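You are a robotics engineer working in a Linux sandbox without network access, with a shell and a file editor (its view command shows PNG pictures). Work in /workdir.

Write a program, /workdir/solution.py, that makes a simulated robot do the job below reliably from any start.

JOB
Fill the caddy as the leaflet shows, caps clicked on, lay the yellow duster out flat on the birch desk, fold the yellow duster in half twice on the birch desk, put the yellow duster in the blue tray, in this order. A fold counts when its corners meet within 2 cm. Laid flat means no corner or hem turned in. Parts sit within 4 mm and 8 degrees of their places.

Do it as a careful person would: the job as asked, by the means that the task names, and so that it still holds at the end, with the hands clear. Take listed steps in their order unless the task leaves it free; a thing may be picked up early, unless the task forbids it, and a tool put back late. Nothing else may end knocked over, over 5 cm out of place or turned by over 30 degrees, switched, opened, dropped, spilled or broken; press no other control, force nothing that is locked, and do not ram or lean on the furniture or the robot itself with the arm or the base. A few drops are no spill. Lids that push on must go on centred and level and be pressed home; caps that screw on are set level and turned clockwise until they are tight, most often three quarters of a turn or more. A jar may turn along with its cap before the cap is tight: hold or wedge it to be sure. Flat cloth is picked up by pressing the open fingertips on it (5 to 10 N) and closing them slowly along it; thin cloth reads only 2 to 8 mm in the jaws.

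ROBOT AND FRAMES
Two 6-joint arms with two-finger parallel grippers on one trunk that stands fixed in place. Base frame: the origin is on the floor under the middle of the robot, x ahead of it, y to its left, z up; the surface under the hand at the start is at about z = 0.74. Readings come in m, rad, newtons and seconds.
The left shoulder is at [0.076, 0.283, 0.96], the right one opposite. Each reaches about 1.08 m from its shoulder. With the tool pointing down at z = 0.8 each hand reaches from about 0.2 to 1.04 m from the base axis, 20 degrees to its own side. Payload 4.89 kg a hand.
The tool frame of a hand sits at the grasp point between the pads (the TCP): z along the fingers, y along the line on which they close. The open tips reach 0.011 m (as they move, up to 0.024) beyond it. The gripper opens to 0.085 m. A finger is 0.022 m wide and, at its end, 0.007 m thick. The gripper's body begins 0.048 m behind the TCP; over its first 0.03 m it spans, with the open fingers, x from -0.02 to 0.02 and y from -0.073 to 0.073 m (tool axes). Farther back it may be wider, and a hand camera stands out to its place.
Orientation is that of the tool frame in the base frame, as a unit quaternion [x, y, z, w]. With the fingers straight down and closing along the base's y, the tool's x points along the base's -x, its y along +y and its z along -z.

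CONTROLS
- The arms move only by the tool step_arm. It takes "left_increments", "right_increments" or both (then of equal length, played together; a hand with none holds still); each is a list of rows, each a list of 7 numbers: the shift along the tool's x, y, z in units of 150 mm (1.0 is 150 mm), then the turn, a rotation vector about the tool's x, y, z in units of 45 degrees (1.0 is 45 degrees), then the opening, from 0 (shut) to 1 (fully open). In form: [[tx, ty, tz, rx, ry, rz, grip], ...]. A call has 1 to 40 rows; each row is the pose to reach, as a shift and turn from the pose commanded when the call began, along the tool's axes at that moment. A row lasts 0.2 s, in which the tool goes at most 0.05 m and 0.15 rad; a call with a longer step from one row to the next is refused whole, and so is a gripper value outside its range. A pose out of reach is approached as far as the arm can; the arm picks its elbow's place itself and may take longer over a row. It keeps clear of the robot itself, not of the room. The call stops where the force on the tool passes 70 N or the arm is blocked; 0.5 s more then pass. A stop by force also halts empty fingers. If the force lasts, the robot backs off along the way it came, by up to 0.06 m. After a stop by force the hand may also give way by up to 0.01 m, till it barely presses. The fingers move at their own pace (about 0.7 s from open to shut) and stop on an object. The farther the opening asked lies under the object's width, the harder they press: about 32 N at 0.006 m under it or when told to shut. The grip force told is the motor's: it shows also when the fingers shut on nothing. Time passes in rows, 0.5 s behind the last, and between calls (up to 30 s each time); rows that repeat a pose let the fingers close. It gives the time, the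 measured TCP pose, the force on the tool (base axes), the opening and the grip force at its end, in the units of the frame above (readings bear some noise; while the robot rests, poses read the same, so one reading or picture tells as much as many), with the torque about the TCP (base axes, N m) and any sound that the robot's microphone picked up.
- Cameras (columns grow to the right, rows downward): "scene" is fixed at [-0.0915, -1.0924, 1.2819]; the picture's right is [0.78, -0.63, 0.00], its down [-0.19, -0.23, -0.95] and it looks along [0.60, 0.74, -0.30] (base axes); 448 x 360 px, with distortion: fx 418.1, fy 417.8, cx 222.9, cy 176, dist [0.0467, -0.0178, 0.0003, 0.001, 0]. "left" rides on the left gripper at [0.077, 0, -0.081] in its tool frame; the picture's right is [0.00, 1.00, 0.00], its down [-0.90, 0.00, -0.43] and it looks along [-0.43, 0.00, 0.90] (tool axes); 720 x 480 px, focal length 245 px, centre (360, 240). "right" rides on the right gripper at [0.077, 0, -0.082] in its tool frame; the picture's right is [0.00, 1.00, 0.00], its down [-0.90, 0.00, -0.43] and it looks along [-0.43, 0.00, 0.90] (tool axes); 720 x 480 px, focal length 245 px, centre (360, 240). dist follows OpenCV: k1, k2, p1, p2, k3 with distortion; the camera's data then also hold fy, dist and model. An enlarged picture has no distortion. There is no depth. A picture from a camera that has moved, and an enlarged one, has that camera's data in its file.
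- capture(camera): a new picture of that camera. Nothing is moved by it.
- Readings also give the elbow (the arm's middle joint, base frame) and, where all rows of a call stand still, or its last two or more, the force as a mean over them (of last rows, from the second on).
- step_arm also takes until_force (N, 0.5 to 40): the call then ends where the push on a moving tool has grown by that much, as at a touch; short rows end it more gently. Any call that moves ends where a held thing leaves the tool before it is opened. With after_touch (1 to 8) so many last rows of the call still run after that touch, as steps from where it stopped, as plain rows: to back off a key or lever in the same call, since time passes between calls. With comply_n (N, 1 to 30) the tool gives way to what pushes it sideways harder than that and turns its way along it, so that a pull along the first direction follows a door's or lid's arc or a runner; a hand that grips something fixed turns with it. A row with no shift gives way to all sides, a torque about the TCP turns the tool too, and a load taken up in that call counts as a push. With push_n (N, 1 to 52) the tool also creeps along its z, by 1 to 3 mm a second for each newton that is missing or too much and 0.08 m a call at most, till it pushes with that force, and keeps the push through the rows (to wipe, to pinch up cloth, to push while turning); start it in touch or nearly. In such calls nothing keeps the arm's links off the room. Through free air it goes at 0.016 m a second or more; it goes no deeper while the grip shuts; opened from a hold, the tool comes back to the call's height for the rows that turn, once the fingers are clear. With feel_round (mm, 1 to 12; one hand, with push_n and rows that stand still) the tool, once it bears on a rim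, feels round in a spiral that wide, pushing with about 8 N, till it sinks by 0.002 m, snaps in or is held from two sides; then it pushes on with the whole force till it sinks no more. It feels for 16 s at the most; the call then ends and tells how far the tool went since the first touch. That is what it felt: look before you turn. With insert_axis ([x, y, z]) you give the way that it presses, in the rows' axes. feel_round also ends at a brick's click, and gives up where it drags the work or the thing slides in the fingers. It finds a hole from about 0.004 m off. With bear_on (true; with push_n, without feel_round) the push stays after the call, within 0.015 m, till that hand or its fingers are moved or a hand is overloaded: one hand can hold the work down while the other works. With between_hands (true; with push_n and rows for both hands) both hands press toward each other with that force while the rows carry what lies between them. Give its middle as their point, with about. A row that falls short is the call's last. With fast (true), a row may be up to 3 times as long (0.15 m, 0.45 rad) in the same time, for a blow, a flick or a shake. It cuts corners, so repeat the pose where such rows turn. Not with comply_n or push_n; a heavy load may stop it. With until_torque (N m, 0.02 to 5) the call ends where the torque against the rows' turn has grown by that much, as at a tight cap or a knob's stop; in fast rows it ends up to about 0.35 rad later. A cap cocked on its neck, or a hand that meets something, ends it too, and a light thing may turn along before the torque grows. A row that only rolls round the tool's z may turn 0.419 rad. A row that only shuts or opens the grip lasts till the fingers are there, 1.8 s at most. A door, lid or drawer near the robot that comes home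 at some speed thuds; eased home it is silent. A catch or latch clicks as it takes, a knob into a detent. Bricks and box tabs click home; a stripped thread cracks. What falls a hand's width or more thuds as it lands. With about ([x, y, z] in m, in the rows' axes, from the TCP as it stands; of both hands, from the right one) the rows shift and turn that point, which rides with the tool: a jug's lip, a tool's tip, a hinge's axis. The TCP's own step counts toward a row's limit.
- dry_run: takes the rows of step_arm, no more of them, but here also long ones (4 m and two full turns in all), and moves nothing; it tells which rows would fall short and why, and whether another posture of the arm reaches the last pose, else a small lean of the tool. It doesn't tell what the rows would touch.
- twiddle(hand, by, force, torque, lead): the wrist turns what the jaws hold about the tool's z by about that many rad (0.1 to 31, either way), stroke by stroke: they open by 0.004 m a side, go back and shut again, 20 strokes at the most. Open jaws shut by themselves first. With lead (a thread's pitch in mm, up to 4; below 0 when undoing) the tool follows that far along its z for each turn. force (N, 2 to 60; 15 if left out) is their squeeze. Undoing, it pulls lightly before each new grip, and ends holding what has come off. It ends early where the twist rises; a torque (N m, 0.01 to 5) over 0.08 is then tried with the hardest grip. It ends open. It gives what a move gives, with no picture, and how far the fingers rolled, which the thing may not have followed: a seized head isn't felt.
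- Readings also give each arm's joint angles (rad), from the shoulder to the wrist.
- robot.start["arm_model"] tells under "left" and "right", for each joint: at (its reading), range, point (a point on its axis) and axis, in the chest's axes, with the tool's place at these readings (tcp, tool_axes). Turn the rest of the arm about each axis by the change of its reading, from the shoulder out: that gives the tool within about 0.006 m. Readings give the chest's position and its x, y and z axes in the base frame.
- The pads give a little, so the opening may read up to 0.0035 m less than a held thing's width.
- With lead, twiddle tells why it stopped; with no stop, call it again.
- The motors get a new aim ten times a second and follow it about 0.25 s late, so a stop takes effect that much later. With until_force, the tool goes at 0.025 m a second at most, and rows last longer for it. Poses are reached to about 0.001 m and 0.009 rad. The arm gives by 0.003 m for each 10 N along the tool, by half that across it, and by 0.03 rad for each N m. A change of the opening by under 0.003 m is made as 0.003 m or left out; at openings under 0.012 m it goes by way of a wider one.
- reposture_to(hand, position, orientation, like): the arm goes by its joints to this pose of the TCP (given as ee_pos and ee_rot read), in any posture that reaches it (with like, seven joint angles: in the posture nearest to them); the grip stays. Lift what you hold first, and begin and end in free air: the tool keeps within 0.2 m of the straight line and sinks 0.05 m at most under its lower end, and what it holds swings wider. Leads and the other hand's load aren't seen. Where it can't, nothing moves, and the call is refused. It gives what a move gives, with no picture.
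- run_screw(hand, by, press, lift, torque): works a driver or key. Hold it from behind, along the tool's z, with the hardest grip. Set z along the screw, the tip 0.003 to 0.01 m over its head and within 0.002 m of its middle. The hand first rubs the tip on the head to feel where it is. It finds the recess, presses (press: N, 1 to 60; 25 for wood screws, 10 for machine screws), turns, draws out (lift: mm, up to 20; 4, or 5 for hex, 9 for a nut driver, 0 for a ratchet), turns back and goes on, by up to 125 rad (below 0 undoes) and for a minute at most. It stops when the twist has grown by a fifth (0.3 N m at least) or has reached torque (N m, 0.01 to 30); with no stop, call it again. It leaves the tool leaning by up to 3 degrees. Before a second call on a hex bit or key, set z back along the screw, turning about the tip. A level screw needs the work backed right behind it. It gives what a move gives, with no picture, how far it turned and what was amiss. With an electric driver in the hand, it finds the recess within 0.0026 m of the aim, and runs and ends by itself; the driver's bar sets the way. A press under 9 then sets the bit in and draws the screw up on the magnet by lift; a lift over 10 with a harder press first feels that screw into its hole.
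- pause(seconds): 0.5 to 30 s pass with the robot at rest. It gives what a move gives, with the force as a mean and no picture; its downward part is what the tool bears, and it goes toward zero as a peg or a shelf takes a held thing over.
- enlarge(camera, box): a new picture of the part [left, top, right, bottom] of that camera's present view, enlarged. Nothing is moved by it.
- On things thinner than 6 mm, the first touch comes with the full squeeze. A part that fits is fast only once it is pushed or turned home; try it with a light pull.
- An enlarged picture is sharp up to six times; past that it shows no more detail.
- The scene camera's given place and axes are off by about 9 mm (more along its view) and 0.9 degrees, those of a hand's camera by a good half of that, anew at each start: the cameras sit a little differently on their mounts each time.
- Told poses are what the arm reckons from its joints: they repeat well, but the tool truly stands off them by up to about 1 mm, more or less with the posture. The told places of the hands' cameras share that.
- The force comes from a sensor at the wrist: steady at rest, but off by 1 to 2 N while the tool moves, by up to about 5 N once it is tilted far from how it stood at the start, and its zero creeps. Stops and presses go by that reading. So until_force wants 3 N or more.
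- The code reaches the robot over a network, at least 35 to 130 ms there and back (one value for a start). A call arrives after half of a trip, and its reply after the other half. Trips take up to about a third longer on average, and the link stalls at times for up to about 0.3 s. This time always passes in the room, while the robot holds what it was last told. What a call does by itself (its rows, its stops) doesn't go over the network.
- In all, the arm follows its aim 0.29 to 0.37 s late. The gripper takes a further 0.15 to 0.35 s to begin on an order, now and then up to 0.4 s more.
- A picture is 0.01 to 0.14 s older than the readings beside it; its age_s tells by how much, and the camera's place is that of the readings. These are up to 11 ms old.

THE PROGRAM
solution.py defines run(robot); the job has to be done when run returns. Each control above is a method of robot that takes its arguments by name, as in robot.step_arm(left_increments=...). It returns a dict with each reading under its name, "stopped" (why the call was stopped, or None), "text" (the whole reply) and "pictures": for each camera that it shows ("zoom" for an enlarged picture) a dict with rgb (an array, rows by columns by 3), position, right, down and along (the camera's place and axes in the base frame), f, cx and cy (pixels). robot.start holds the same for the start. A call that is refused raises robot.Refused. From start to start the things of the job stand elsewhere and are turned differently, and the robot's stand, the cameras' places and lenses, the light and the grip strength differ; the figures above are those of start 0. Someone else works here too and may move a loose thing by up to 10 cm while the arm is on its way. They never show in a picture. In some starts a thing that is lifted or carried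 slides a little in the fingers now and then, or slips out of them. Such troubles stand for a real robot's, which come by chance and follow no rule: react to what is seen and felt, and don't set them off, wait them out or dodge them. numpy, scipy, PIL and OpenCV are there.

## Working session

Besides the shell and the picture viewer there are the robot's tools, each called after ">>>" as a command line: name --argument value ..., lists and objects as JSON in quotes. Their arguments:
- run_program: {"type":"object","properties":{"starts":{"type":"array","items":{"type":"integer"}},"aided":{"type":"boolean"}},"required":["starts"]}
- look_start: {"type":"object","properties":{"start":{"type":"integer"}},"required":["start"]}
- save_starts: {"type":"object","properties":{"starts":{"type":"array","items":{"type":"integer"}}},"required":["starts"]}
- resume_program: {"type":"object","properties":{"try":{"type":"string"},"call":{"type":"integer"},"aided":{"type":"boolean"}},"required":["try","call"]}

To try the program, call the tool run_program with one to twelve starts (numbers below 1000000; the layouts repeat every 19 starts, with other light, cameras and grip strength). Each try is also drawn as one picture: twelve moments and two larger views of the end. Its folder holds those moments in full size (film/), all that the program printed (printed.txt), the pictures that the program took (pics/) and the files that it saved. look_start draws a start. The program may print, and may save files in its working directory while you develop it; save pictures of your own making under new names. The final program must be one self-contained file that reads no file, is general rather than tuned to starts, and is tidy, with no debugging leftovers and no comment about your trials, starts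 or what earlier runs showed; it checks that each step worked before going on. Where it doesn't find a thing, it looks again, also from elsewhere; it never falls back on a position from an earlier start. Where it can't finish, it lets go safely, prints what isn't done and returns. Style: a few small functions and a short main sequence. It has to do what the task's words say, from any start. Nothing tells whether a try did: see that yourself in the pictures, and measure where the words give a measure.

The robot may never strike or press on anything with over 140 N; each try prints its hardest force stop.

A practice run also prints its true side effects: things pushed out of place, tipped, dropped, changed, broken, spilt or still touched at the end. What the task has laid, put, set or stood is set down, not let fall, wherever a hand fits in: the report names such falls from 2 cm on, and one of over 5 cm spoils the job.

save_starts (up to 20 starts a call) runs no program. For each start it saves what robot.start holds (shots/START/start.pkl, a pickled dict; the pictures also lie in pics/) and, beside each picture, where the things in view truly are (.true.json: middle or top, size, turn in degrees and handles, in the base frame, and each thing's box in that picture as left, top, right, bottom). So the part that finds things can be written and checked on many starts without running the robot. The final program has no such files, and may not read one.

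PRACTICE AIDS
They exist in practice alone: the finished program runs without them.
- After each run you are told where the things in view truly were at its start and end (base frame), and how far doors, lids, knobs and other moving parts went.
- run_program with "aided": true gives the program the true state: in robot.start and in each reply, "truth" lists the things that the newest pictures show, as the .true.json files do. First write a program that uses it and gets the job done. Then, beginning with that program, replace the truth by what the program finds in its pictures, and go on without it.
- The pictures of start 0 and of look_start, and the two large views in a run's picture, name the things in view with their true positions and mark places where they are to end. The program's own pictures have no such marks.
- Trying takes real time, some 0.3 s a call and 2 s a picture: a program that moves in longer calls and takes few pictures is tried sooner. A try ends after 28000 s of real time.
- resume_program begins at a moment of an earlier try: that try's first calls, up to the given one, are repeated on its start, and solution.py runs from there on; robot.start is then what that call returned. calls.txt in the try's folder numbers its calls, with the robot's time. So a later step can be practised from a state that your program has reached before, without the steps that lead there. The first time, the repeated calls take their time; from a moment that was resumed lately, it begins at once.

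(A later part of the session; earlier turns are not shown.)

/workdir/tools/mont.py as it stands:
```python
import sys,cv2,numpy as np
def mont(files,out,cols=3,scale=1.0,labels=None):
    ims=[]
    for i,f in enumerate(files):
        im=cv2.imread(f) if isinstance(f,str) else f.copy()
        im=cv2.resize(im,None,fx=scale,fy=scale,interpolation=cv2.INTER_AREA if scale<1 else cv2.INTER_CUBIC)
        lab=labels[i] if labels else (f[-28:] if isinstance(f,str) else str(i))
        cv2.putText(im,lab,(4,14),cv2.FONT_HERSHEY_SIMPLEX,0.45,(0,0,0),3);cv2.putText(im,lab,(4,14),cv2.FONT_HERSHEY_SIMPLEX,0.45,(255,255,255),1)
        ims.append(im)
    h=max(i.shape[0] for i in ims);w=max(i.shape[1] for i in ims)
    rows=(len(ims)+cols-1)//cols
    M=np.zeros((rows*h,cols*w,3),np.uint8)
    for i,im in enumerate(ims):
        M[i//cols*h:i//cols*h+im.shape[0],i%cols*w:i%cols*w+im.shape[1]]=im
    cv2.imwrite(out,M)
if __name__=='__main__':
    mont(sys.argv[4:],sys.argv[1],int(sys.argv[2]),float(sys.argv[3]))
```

>>> run_program --starts '[0,1,2,3,4,6,7,8,10,12,16,17]' --aided true

```text
start 0: the program ran to its end; ended at 212 s after 97 calls; force stops 0; side effects: none; picture: runs/009_start0/film.png
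truly, at the start (base frame, m): cleaning caddy middle [0.747, 0.487, 0.757], turned -83.0 degrees; mister bottle middle [0.485, 0.463, 0.799], turned -169.0 degrees; swab tube middle [0.562, 0.533, 0.786], turned -172.0 degrees; dusting brush middle [0.597, 0.462, 0.802], turned -90.0 degrees; air blower middle [0.691, 0.528, 0.784], turned 111.0 degrees; mister cap middle [0.477, 0.529, 0.76], turned -55.0 degrees; tube cap middle [0.458, 0.399, 0.755], turned -103.0 degrees; yellow duster middle [0.721, 0.159, 0.758], its own corners [[0.677, 0.141, 0.741], [0.635, 0.211, 0.764], [0.811, 0.152, 0.744], [0.834, 0.077, 0.742]], 21% lying open; blue tray top [0.586, -0.22, 0.744], turned -91.0 degrees; blue tray middle [0.586, -0.22, 0.754], turned -91.0 degrees; bottle board middle [0.549, 0.462, 0.754], turned -90.0 degrees
truly, at the end (base frame, m): cleaning caddy middle [0.747, 0.487, 0.757], turned -83.0 degrees; mister bottle middle [0.485, 0.463, 0.799], turned -169.0 degrees; swab tube middle [0.562, 0.533, 0.786], turned -172.0 degrees; dusting brush middle [0.597, 0.462, 0.802], turned -90.0 degrees; air blower middle [0.691, 0.528, 0.784], turned 111.0 degrees; mister cap middle [0.477, 0.529, 0.76], turned -55.0 degrees; tube cap middle [0.458, 0.399, 0.755], turned -103.0 degrees; yellow duster middle [0.673, 0.15, 0.742], its own corners [[0.79, -0.037, 0.748], [0.502, -0.013, 0.741], [0.515, 0.338, 0.741], [0.789, 0.308, 0.757]], 88% lying open; birch desk top [0.799, 0.137, 0.74], turned 90.0 degrees; blue tray top [0.586, -0.22, 0.744], turned -91.0 degrees; blue tray middle [0.586, -0.22, 0.754], turned -91.0 degrees

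start 1: the program ran to its end; ended at 210 s after 94 calls; force stops 0; side effects: none; picture: runs/009_start1/film.png
truly, at the start (base frame, m): cleaning caddy middle [0.796, 0.475, 0.757], turned -72.0 degrees; mister bottle middle [0.634, 0.56, 0.799], turned 68.0 degrees; swab tube middle [0.689, 0.523, 0.786], turned -56.0 degrees; dusting brush middle [0.657, 0.469, 0.802], turned -92.0 degrees; air blower middle [0.537, 0.572, 0.805], turned -168.0 degrees; mister cap middle [0.675, 0.427, 0.76], turned -66.0 degrees; tube cap middle [0.573, 0.367, 0.756], turned -76.0 degrees; yellow duster middle [0.79, 0.14, 0.76], its own corners [[0.753, 0.118, 0.741], [0.69, 0.188, 0.755], [0.887, 0.141, 0.741], [0.888, 0.072, 0.741]], 24% lying open; blue tray top [0.68, -0.245, 0.744], turned -88.0 degrees; blue tray middle [0.68, -0.245, 0.754], turned -88.0 degrees; bottle board middle [0.609, 0.471, 0.754], turned -92.0 degrees
truly, at the end (base frame, m): cleaning caddy middle [0.796, 0.475, 0.757], turned -72.0 degrees; mister bottle middle [0.634, 0.56, 0.799], turned 68.0 degrees; swab tube middle [0.689, 0.523, 0.786], turned -56.0 degrees; dusting brush middle [0.657, 0.469, 0.802], turned -92.0 degrees; air blower middle [0.537, 0.572, 0.805], turned -168.0 degrees; mister cap middle [0.675, 0.427, 0.76], turned -66.0 degrees; tube cap middle [0.573, 0.367, 0.756], turned -76.0 degrees; yellow duster middle [0.68, 0.104, 0.742], its own corners [[0.509, -0.071, 0.746], [0.516, 0.285, 0.741], [0.795, 0.273, 0.742], [0.79, -0.064, 0.743]], 87% lying open; birch desk top [0.849, 0.137, 0.74], turned 90.0 degrees; blue tray top [0.68, -0.245, 0.744], turned -88.0 degrees; blue tray middle [0.68, -0.245, 0.754], turned -88.0 degrees

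start 2: the program ran to its end; ended at 203 s after 94 calls; force stops 0; side effects: none; picture: runs/009_start2/film.png
truly, at the start (base frame, m): cleaning caddy middle [0.714, 0.375, 0.757], turned -91.0 degrees; mister bottle middle [0.553, 0.541, 0.759], turned 3.0 degrees; swab tube middle [0.559, 0.375, 0.786], turned -78.0 degrees; dusting brush middle [0.597, 0.362, 0.802], turned -90.0 degrees; air blower middle [0.505, 0.296, 0.805], turned -90.0 degrees; mister cap middle [0.488, 0.411, 0.76], turned -157.0 degrees; tube cap middle [0.468, 0.359, 0.757], turned -62.0 degrees; yellow duster middle [0.645, 0.056, 0.758], its own corners [[0.603, -0.001, 0.741], [0.56, 0.108, 0.757], [0.754, 0.064, 0.741], [0.728, -0.02, 0.741]], 21% lying open; birch desk top [0.799, 0.037, 0.74], turned 90.0 degrees; blue tray top [0.658, -0.371, 0.744], turned -119.0 degrees; bottle board middle [0.549, 0.362, 0.754], turned -90.0 degrees; blue tray middle [0.658, -0.371, 0.754], turned -119.0 degrees
truly, at the end (base frame, m): cleaning caddy middle [0.714, 0.375, 0.757], turned -91.0 degrees; mister bottle middle [0.553, 0.541, 0.759], turned 3.0 degrees; swab tube middle [0.559, 0.375, 0.786], turned -78.0 degrees; dusting brush middle [0.597, 0.362, 0.802], turned -90.0 degrees; air blower middle [0.505, 0.296, 0.805], turned -90.0 degrees; mister cap middle [0.488, 0.411, 0.76], turned -157.0 degrees; tube cap middle [0.468, 0.359, 0.757], turned -62.0 degrees; yellow duster middle [0.656, 0.026, 0.742], its own corners [[0.764, 0.208, 0.745], [0.781, -0.122, 0.753], [0.511, -0.17, 0.742], [0.468, 0.177, 0.741]], 88% lying open; birch desk top [0.799, 0.037, 0.74], turned 90.0 degrees; blue tray top [0.658, -0.371, 0.744], turned -119.0 degrees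; blue tray middle [0.658, -0.371, 0.754], turned -119.0 degrees

start 3: the program ran to its end; ended at 220 s after 99 calls; force stops 0; side effects: kit blower on the floor; picture: runs/009_start3/film.png
truly, at the start (base frame, m): cleaning caddy middle [0.741, 0.479, 0.757], turned -107.0 degrees; mister bottle middle [0.449, 0.586, 0.759], turned 180.0 degrees; swab tube middle [0.597, 0.491, 0.786], turned 134.0 degrees; dusting brush middle [0.592, 0.41, 0.802], turned -91.0 degrees; air blower middle [0.462, 0.315, 0.805], turned 16.0 degrees; mister cap middle [0.52, 0.437, 0.76], turned 81.0 degrees; tube cap middle [0.467, 0.408, 0.757], turned -17.0 degrees; yellow duster middle [0.657, 0.102, 0.759], its own corners [[0.612, 0.067, 0.741], [0.572, 0.148, 0.774], [0.739, 0.082, 0.741], [0.706, 0.006, 0.747]], 22% lying open; birch desk top [0.799, 0.087, 0.74], turned 90.0 degrees; blue tray top [0.652, -0.296, 0.744], turned -69.0 degrees; blue tray middle [0.652, -0.296, 0.754], turned -69.0 degrees; bottle board middle [0.544, 0.411, 0.754], turned -91.0 degrees
truly, at the end (base frame, m): cleaning caddy middle [0.741, 0.479, 0.757], turned -107.0 degrees; mister bottle middle [0.449, 0.586, 0.759], turned 180.0 degrees; swab tube middle [0.597, 0.491, 0.786], turned 134.0 degrees; dusting brush middle [0.592, 0.41, 0.802], turned -91.0 degrees; air blower middle [-0.441, 0.29, 0.022], turned -101.0 degrees; mister cap middle [0.52, 0.437, 0.76], turned 81.0 degrees; tube cap middle [0.467, 0.408, 0.757], turned -17.0 degrees; yellow duster middle [0.677, 0.123, 0.742], its own corners [[0.515, -0.06, 0.741], [0.791, -0.039, 0.743], [0.784, 0.3, 0.743], [0.505, 0.285, 0.742]], 87% lying open; birch desk top [0.799, 0.087, 0.74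], turned 90.0 degrees; blue tray top [0.652, -0.304, 0.744], turned -70.0 degrees; blue tray middle [0.652, -0.304, 0.754], turned -70.0 degrees

start 4: the program ran to its end; ended at 213 s after 94 calls; force stops 0; side effects: none; picture: runs/009_start4/film.png
truly, at the start (base frame, m): cleaning caddy middle [0.754, 0.46, 0.757], turned -87.0 degrees; mister bottle middle [0.583, 0.513, 0.799], turned -31.0 degrees; swab tube middle [0.525, 0.44, 0.786], turned 86.0 degrees; dusting brush middle [0.596, 0.413, 0.802], turned -93.0 degrees; air blower middle [0.502, 0.327, 0.805], turned 85.0 degrees; mister cap middle [0.451, 0.425, 0.757], turned 98.0 degrees; tube cap middle [0.511, 0.524, 0.755], turned 24.0 degrees; yellow duster middle [0.727, 0.098, 0.76], its own corners [[0.671, 0.087, 0.741], [0.625, 0.163, 0.754], [0.813, 0.073, 0.742], [0.78, 0.009, 0.744]], 23% lying open; blue tray top [0.598, -0.281, 0.744], turned -97.0 degrees; bottle board middle [0.548, 0.416, 0.754], turned -93.0 degrees; blue tray middle [0.598, -0.281, 0.754], turned -97.0 degrees
truly, at the end (base frame, m): cleaning caddy middle [0.754, 0.46, 0.757], turned -87.0 degrees; mister bottle middle [0.583, 0.513, 0.799], turned -31.0 degrees; swab tube middle [0.525, 0.44, 0.786], turned 86.0 degrees; dusting brush middle [0.596, 0.413, 0.802], turned -93.0 degrees; air blower middle [0.502, 0.327, 0.805], turned 85.0 degrees; mister cap middle [0.451, 0.425, 0.757], turned 98.0 degrees; tube cap middle [0.511, 0.524, 0.755], turned 24.0 degrees; yellow duster middle [0.676, 0.097, 0.744], its own corners [[0.522, 0.276, 0.742], [0.862, 0.225, 0.755], [0.707, -0.002, 0.747], [0.521, -0.073, 0.741]], 78% lying open; birch desk top [0.799, 0.087, 0.74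], turned 90.0 degrees; blue tray top [0.598, -0.281, 0.744], turned -97.0 degrees; blue tray middle [0.598, -0.281, 0.754], turned -97.0 degrees

start 6: the program ran to its end; ended at 213 s after 98 calls; force stops 0; side effects: none; picture: runs/009_start6/film.png
truly, at the start (base frame, m): cleaning caddy middle [0.758, 0.46, 0.757], turned 112.0 degrees; mister bottle middle [0.703, 0.37, 0.759], turned 88.0 degrees; swab tube middle [0.553, 0.512, 0.754], turned -173.0 degrees; dusting brush middle [0.597, 0.362, 0.802], turned -90.0 degrees; air blower middle [0.474, 0.311, 0.805], turned -14.0 degrees; mister cap middle [0.53, 0.446, 0.76], turned -17.0 degrees; tube cap middle [0.481, 0.375, 0.757], turned -70.0 degrees; yellow duster middle [0.724, 0.045, 0.76], its own corners [[0.675, 0.017, 0.741], [0.638, 0.107, 0.756], [0.791, 0.02, 0.741], [0.815, -0.056, 0.741]], 22% lying open; birch desk top [0.799, 0.037, 0.74], turned 90.0 degrees; blue tray top [0.559, -0.325, 0.744], turned -89.0 degrees; blue tray middle [0.559, -0.325, 0.754], turned -89.0 degrees; bottle board middle [0.549, 0.362, 0.754], turned -90.0 degrees
truly, at the end (base frame, m): cleaning caddy middle [0.758, 0.46, 0.757], turned 112.0 degrees; mister bottle middle [0.703, 0.37, 0.759], turned 88.0 degrees; swab tube middle [0.553, 0.512, 0.754], turned -173.0 degrees; dusting brush middle [0.597, 0.362, 0.802], turned -90.0 degrees; air blower middle [0.474, 0.311, 0.805], turned -14.0 degrees; mister cap middle [0.53, 0.446, 0.76], turned -17.0 degrees; tube cap middle [0.481, 0.375, 0.757], turned -70.0 degrees; yellow duster middle [0.651, 0.011, 0.742], its own corners [[0.779, 0.163, 0.742], [0.765, -0.152, 0.743], [0.485, -0.167, 0.741], [0.482, 0.18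, 0.741]], 87% lying open; birch desk top [0.799, 0.037, 0.74], turned 90.0 degrees; blue tray top [0.559, -0.325, 0.744], turned -89.0 degrees; blue tray middle [0.559, -0.325, 0.754], turned -89.0 degrees

start 7: the program ran to its end; ended at 210 s after 93 calls; force stops 0; side effects: duster tray was pushed out of place; picture: runs/009_start7/film.png
truly, at the start (base frame, m): cleaning caddy middle [0.778, 0.483, 0.757], turned 82.0 degrees; mister bottle middle [0.633, 0.352, 0.799], turned -88.0 degrees; swab tube middle [0.588, 0.4, 0.786], turned -148.0 degrees; dusting brush middle [0.631, 0.418, 0.802], turned -88.0 degrees; air blower middle [0.508, 0.354, 0.805], turned 151.0 degrees; mister cap middle [0.603, 0.48, 0.76], turned -17.0 degrees; tube cap middle [0.528, 0.459, 0.757], turned -33.0 degrees; yellow duster middle [0.747, 0.082, 0.762], its own corners [[0.686, 0.077, 0.754], [0.657, 0.131, 0.747], [0.818, 0.032, 0.758], [0.862, -0.002, 0.742]], 20% lying open; birch desk top [0.849, 0.087, 0.74], turned 90.0 degrees; blue tray top [0.677, -0.312, 0.744], turned -98.0 degrees; bottle board middle [0.583, 0.416, 0.754], turned -88.0 degrees; blue tray middle [0.677, -0.312, 0.754], turned -98.0 degrees; caddy leaflet middle [1.058, 0.318, 0.873], turned -106.0 degrees
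truly, at the end (base frame, m): cleaning caddy middle [0.778, 0.483, 0.757], turned 82.0 degrees; mister bottle middle [0.633, 0.352, 0.799], turned -88.0 degrees; swab tube middle [0.588, 0.4, 0.786], turned -148.0 degrees; dusting brush middle [0.631, 0.418, 0.802], turned -88.0 degrees; air blower middle [0.508, 0.354, 0.805], turned 151.0 degrees; mister cap middle [0.603, 0.48, 0.76], turned -17.0 degrees; tube cap middle [0.528, 0.459, 0.757], turned -33.0 degrees; yellow duster middle [0.658, -0.007, 0.743], its own corners [[0.782, -0.186, 0.75], [0.498, -0.166, 0.765], [0.493, 0.179, 0.741], [0.78, 0.155, 0.743]], 89% lying open; birch desk top [0.849, 0.087, 0.74], turned 90.0 degrees; blue tray top [0.626, -0.331, 0.744], turned -129.0 degrees; blue tray middle [0.626, -0.331, 0.754], turned -129.0 degrees

start 8: the program ran to its end; ended at 201 s after 94 calls; force stops 0; side effects: none; picture: runs/009_start8/film.png
truly, at the start (base frame, m): cleaning caddy middle [0.741, 0.424, 0.757], turned -99.0 degrees; mister bottle middle [0.592, 0.502, 0.799], turned -19.0 degrees; swab tube middle [0.555, 0.403, 0.786], turned -135.0 degrees; dusting brush middle [0.597, 0.412, 0.802], turned -90.0 degrees; air blower middle [0.505, 0.346, 0.805], turned -90.0 degrees; mister cap middle [0.481, 0.536, 0.753], turned -14.0 degrees; tube cap middle [0.646, 0.419, 0.754], turned 15.0 degrees; yellow duster middle [0.71, 0.111, 0.757], its own corners [[0.661, 0.079, 0.741], [0.608, 0.144, 0.755], [0.796, 0.129, 0.741], [0.833, 0.045, 0.741]], 27% lying open; birch desk top [0.799, 0.087, 0.74], turned 90.0 degrees; blue tray top [0.625, -0.309, 0.744], turned -80.0 degrees; blue tray middle [0.625, -0.309, 0.754], turned -80.0 degrees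; bottle board middle [0.549, 0.412, 0.754], turned -90.0 degrees
truly, at the end (base frame, m): cleaning caddy middle [0.741, 0.424, 0.757], turned -99.0 degrees; mister bottle middle [0.592, 0.502, 0.799], turned -19.0 degrees; swab tube middle [0.555, 0.403, 0.786], turned -135.0 degrees; dusting brush middle [0.597, 0.412, 0.802], turned -90.0 degrees; air blower middle [0.505, 0.346, 0.805], turned -90.0 degrees; mister cap middle [0.481, 0.536, 0.753], turned -14.0 degrees; tube cap middle [0.646, 0.419, 0.754], turned 15.0 degrees; yellow duster middle [0.679, 0.075, 0.742], its own corners [[0.495, -0.088, 0.741], [0.777, -0.094, 0.742], [0.814, 0.244, 0.746], [0.52, 0.257, 0.742]], 91% lying open; birch desk top [0.799, 0.087, 0.74], turned 90.0 degrees; blue tray top [0.625, -0.309, 0.744], turned -80.0 degrees; blue tray middle [0.625, -0.309, 0.754], turned -80.0 degrees

start 10: the program ran to its end; ended at 222 s after 98 calls; force stops 0; side effects: none; picture: runs/009_start10/film.png
truly, at the start (base frame, m): cleaning caddy middle [0.795, 0.317, 0.757], turned -61.0 degrees; mister bottle middle [0.647, 0.246, 0.799], turned -90.0 degrees; swab tube middle [0.627, 0.35, 0.786], turned -4.0 degrees; dusting brush middle [0.647, 0.312, 0.802], turned -90.0 degrees; air blower middle [0.53, 0.251, 0.805], turned 28.0 degrees; mister cap middle [0.605, 0.398, 0.76], turned 3.0 degrees; tube cap middle [0.518, 0.413, 0.755], turned -18.0 degrees; yellow duster middle [0.685, -0.008, 0.758], its own corners [[0.647, -0.037, 0.742], [0.593, 0.042, 0.766], [0.789, 0.005, 0.741], [0.77, -0.095, 0.741]], 23% lying open; birch desk top [0.849, -0.013, 0.74], turned 90.0 degrees; blue tray top [0.624, -0.38, 0.744], turned -88.0 degrees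; bottle board middle [0.599, 0.312, 0.754], turned -90.0 degrees; blue tray middle [0.624, -0.38, 0.754], turned -88.0 degrees; caddy leaflet middle [1.04, 0.296, 0.873], turned -79.0 degrees
truly, at the end (base frame, m): cleaning caddy middle [0.795, 0.317, 0.757], turned -61.0 degrees; mister bottle middle [0.647, 0.246, 0.799], turned -90.0 degrees; swab tube middle [0.627, 0.35, 0.786], turned -4.0 degrees; dusting brush middle [0.647, 0.312, 0.802], turned -90.0 degrees; air blower middle [0.53, 0.251, 0.805], turned 28.0 degrees; mister cap middle [0.605, 0.398, 0.76], turned 3.0 degrees; tube cap middle [0.518, 0.413, 0.755], turned -18.0 degrees; yellow duster middle [0.679, -0.03, 0.742], its own corners [[0.513, -0.216, 0.741], [0.794, -0.189, 0.743], [0.797, 0.147, 0.744], [0.506, 0.138, 0.741]], 87% lying open; birch desk top [0.849, -0.013, 0.74], turned 90.0 degrees; blue tray top [0.614, -0.409, 0.744], turned -93.0 degrees; blue tray middle [0.614, -0.409, 0.754], turned -93.0 degrees

start 12: the program ran to its end; ended at 209 s after 97 calls; force stops 0; side effects: none; picture: runs/009_start12/film.png
truly, at the start (base frame, m): cleaning caddy middle [0.735, 0.439, 0.757], turned -67.0 degrees; mister bottle middle [0.58, 0.345, 0.799], turned -85.0 degrees; swab tube middle [0.599, 0.498, 0.786], turned 39.0 degrees; dusting brush middle [0.574, 0.411, 0.802], turned -85.0 degrees; air blower middle [0.538, 0.476, 0.805], turned 102.0 degrees; mister cap middle [0.493, 0.323, 0.76], turned -165.0 degrees; tube cap middle [0.495, 0.387, 0.757], turned 82.0 degrees; yellow duster middle [0.669, 0.114, 0.76], its own corners [[0.643, 0.067, 0.741], [0.56, 0.132, 0.748], [0.766, 0.116, 0.743], [0.782, 0.058, 0.756]], 21% lying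 open; birch desk top [0.799, 0.087, 0.74], turned 90.0 degrees; blue tray top [0.604, -0.276, 0.744], turned -80.0 degrees; blue tray middle [0.604, -0.276, 0.754], turned -80.0 degrees; bottle board middle [0.526, 0.406, 0.754], turned -85.0 degrees; caddy leaflet middle [1.04, 0.338, 0.873], turned -86.0 degrees
truly, at the end (base frame, m): cleaning caddy middle [0.735, 0.439, 0.757], turned -67.0 degrees; mister bottle middle [0.581, 0.343, 0.799], turned -78.0 degrees; swab tube middle [0.599, 0.498, 0.786], turned 39.0 degrees; dusting brush middle [0.574, 0.411, 0.802], turned -85.0 degrees; air blower middle [0.538, 0.475, 0.805], turned 102.0 degrees; mister cap middle [0.494, 0.322, 0.76], turned -162.0 degrees; tube cap middle [0.495, 0.387, 0.757], turned 82.0 degrees; yellow duster middle [0.653, 0.122, 0.742], its own corners [[0.727, -0.059, 0.742], [0.816, 0.244, 0.749], [0.543, 0.336, 0.747], [0.44, 0.004, 0.741]], 89% lying open; birch desk top [0.799, 0.087, 0.74], turned 90.0 degrees; blue tray top [0.604, -0.276, 0.744], turned -80.0 degrees; blue tray middle [0.604, -0.276, 0.754], turned -80.0 degrees

start 16: the program ran to its end; ended at 205 s after 90 calls; force stops 0; side effects: none; picture: runs/009_start16/film.png
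truly, at the start (base frame, m): cleaning caddy middle [0.799, 0.459, 0.757], turned 72.0 degrees; mister bottle middle [0.667, 0.418, 0.799], turned -95.0 degrees; swab tube middle [0.575, 0.449, 0.786], turned -28.0 degrees; dusting brush middle [0.647, 0.362, 0.802], turned -90.0 degrees; air blower middle [0.522, 0.272, 0.805], turned -118.0 degrees; mister cap middle [0.484, 0.41, 0.753], turned 91.0 degrees; tube cap middle [0.608, 0.372, 0.757], turned -70.0 degrees; yellow duster middle [0.73, 0.032, 0.758], its own corners [[0.686, 0.008, 0.744], [0.634, 0.087, 0.754], [0.852, 0.083, 0.742], [0.784, -0.061, 0.741]], 24% lying open; birch desk top [0.849, 0.037, 0.74], turned 90.0 degrees; blue tray top [0.715, -0.394, 0.744], turned -88.0 degrees; bottle board middle [0.599, 0.362, 0.754], turned -90.0 degrees; blue tray middle [0.715, -0.394, 0.754], turned -88.0 degrees; caddy leaflet middle [1.049, 0.341, 0.873], turned -87.0 degrees
truly, at the end (base frame, m): cleaning caddy middle [0.799, 0.459, 0.757], turned 72.0 degrees; mister bottle middle [0.667, 0.418, 0.799], turned -95.0 degrees; swab tube middle [0.575, 0.449, 0.786], turned -28.0 degrees; dusting brush middle [0.647, 0.362, 0.802], turned -90.0 degrees; air blower middle [0.522, 0.272, 0.805], turned -118.0 degrees; mister cap middle [0.484, 0.41, 0.753], turned 91.0 degrees; tube cap middle [0.608, 0.372, 0.757], turned -70.0 degrees; yellow duster middle [0.708, -0.026, 0.743], its own corners [[0.818, 0.14, 0.742], [0.803, -0.197, 0.756], [0.526, -0.192, 0.741], [0.56, 0.156, 0.741]], 83% lying open; birch desk top [0.849, 0.037, 0.74], turned 90.0 degrees; blue tray top [0.715, -0.394, 0.744], turned -88.0 degrees; blue tray middle [0.715, -0.394, 0.754], turned -88.0 degrees

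start 17: the program ran to its end; ended at 224 s after 104 calls; force stops 0; side effects: none; picture: runs/009_start17/film.png
truly, at the start (base frame, m): cleaning caddy middle [0.708, 0.496, 0.757], turned 96.0 degrees; mister bottle middle [0.597, 0.346, 0.799], turned -90.0 degrees; swab tube middle [0.556, 0.496, 0.786], turned 115.0 degrees; dusting brush middle [0.597, 0.412, 0.802], turned -90.0 degrees; air blower middle [0.505, 0.346, 0.805], turned -90.0 degrees; mister cap middle [0.453, 0.525, 0.753], turned 47.0 degrees; tube cap middle [0.453, 0.452, 0.754], turned -175.0 degrees; yellow duster middle [0.708, 0.087, 0.758], its own corners [[0.66, 0.072, 0.741], [0.613, 0.136, 0.758], [0.806, 0.084, 0.741], [0.806, 0.011, 0.742]], 24% lying open; birch desk top [0.799, 0.087, 0.74], turned 90.0 degrees; blue tray top [0.639, -0.334, 0.744], turned -91.0 degrees; bottle board middle [0.549, 0.412, 0.754], turned -90.0 degrees; blue tray middle [0.639, -0.334, 0.754], turned -91.0 degrees; caddy leaflet middle [1.004, 0.405, 0.873], turned -79.0 degrees
truly, at the end (base frame, m): cleaning caddy middle [0.708, 0.496, 0.757], turned 96.0 degrees; mister bottle middle [0.597, 0.346, 0.799], turned -90.0 degrees; swab tube middle [0.556, 0.496, 0.786], turned 115.0 degrees; dusting brush middle [0.597, 0.412, 0.802], turned -90.0 degrees; air blower middle [0.505, 0.346, 0.805], turned -90.0 degrees; mister cap middle [0.453, 0.525, 0.753], turned 47.0 degrees; tube cap middle [0.453, 0.452, 0.754], turned -175.0 degrees; yellow duster middle [0.681, 0.051, 0.742], its own corners [[0.514, -0.128, 0.741], [0.791, -0.109, 0.743], [0.792, 0.229, 0.743], [0.518, 0.219, 0.741]], 86% lying open; birch desk top [0.799, 0.087, 0.74], turned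 90.0 degrees; blue tray top [0.639, -0.334, 0.744], turned -91.0 degrees; blue tray middle [0.639, -0.334, 0.754], turned -91.0 degrees
```

```bash
cd /workdir; cat > tools/looks.py <<'E'
import sys,glob,cv2,numpy as np
sys.path.insert(0,'/workdir/tools')
from mont import mont
run=sys.argv[1]; n=int(sys.argv[2]); ims=[];labs=[]
for s in sys.argv[3:]:
    for k in range(n):
        im=cv2.imread(f'/workdir/runs/{run}_start{s}/look{k}.jpg')
        ims.append(np.zeros((400,400,3),np.uint8) if im is None else im[60:460,160:560]); labs.append(f'{s}/{k}')
mont(ims,'/workdir/view/m.png',n,min(0.6,4.2/n),labs)
E
python3 tools/looks.py 009 7 0 1 2 3 4 6; grep -h "PINCH" runs/009_start*/log.txt | cut -c7- | tr -d "[](),'" | paste -sd'|' | cut -c1-3500
```

```text
0 l 0.0043 5.0|0 l 0.0012 20.9 r 0.0024 12.7|1 l 0.0024 8.4|0 l 0.0024 16.1 r 0.0016 20.8|0 l 0.0 26.1 r 0.0024 19.5|1 l 0.0019 27.7|0 l 0.0024 13.7 r 0.0012 19.8|1 r 0.0019 16.0|0 l 0.0 5.0 r 0.0029 21.6|1 l 0.004 8.0|0 l 0.0017 34.4|0 l 0.0036 10.2 r 0.0026 6.6|0 l 0.0 12.2 r 0.002 29.0|1 l 0.0023 8.2|0 l 0.002 25.4 r 0.0 3.7|1 r 0.0023 7.2|0 l 0.002 14.3 r 0.0023 23.6|0 l 0.0 4.8 r 0.002 35.0|1 l 0.0023 34.2|0 l 0.0031 2.5|0 l 0.0025 16.7 r 0.0 20.7|1 r 0.0025 11.9|0 l 0.0 16.9 r 0.002 28.7|1 l 0.0025 10.2|0 l 0.002 30.3 r 0.0 8.7|1 r 0.0028 5.2|0 l 0.0017 31.0 r 0.0087 24.9|0 l 0.0 10.5 r 0.0025 14.0|1 l 0.0025 11.1|0 l 0.0036 24.1|0 l 0.0024 12.8 r 0.0024 8.3|0 l 0.002 21.8 r 0.0 0.0|1 r 0.0048 3.0|0 l 0.0024 24.0 r 0.0 18.8|1 r 0.002 22.6|0 l 0.0 19.4 r 0.0024 20.1|1 l 0.0024 23.5|0 l 0.0028 6.2 r 0.0 19.2|1 r 0.0024 23.7|0 l 0.0035 38.0|0 l 0.0 21.4|1 l 0.0035 37.3|0 l 0.002 4.7 r 0.0027 38.1|0 l 0.0025 37.6 r 0.0027 13.7|0 l 0.002 21.6 r 0.0025 8.1|0 l 0.0 6.3 r 0.0025 7.6|1 l 0.002 37.3|0 l 0.004 34.8|0 l 0.0027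 34.7 r 0.0 28.0|1 r 0.0027 3.7|0 l 0.002 27.9 r 0.0 18.4|1 r 0.0 0.1|2 r 0.0032 35.1|0 l 0.0 28.6 r 0.002 24.6|1 l 0.002 34.7|0 l 0.002 18.0 r 0.0 17.2|1 r 0.0024 14.3|0 l 0.0 1.0 r 0.002 34.4|1 l 0.002 34.8|0 l 0.006 6.3|0 l 0.0027 6.3 r 0.0 0.1|1 r 0.002 32.7|0 l 0.0024 9.9 r 0.0024 8.0|0 l 0.0 3.4 r 0.0024 13.3|1 l 0.0024 33.3|0 l 0.0024 8.8 r 0.0004 0.0|1 r 0.002 32.6|0 l 0.0 0.0 r 0.0024 17.9|1 l 0.002 33.0|0 l 0.0053 3.0|0 l 0.0041 4.0 r 0.0012 9.6|1 r 0.0024 22.8|0 l 0.0024 14.6 r 0.0041 2.2|0 l 0.0 2.2 r 0.0024 9.6|1 l 0.0024 22.9|0 l 0.0024 7.1 r 0.0 0.0|1 r 0.0019 23.4|0 l 0.0 5.3 r 0.0024 9.2|1 l 0.0029 2.4|0 l 0.0036 35.5|0 l 0.0036 34.6 r 0.0032 26.9|0 l 0.0012 17.1 r 0.004 34.8|1 l 0.0028 4.1|0 l 0.002 31.6 r 0.004 20.4|0 l 0.0 28.5 r 0.0024 4.2|1 l 0.0024 7.3|0 l 0.002 12.0 r 0.0 3.1|1 r 0.0036 4.5|0 l 0.002 33.9|0 l 0.0016 18.6 r 0.0 5.8|1 r 0.0023 8.6|0 l 0.002 30.3 r 0.0023 20.3|0 l 0.0 9.8 r 0.0023 21.0|1 l 0.0023 33.8|0 l 0.002 16.9 r 0.0 11.6|1 r 0.0023 14.5|0 l 0.0 11.3 r 0.0023 4.5|1 l 0.002 33.9|0 l 0.0023 29.1|0 l 0.0023 4.7 r 0.0023 12.6|0 l 0.0 8.8 r 0.0023 25.0|1 l 0.0029 2.7|0 l 0.0023 24.6 r 0.0093 23.0|0 l 0.002 24.6 r 0.002 19.2|0 l 0.0023 18.5 r 0.0 12.2|1 r 0.0023 8.7|0 l 0.0024 29.9|0 l 0.0024 5.8 r 0.0 0.1|1 r 0.0019 29.2|0 l 0.0 0.0 r 0.0024 15.6|1 l 0.0024 29.9|0 l 0.0024 9.0 r 0.0 0.2|1 r 0.0024 30.0|0 l 0.0019 3.2 r 0.0024 14.5|0 l 0.0024 5.6 r 0.0019 29.4
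```

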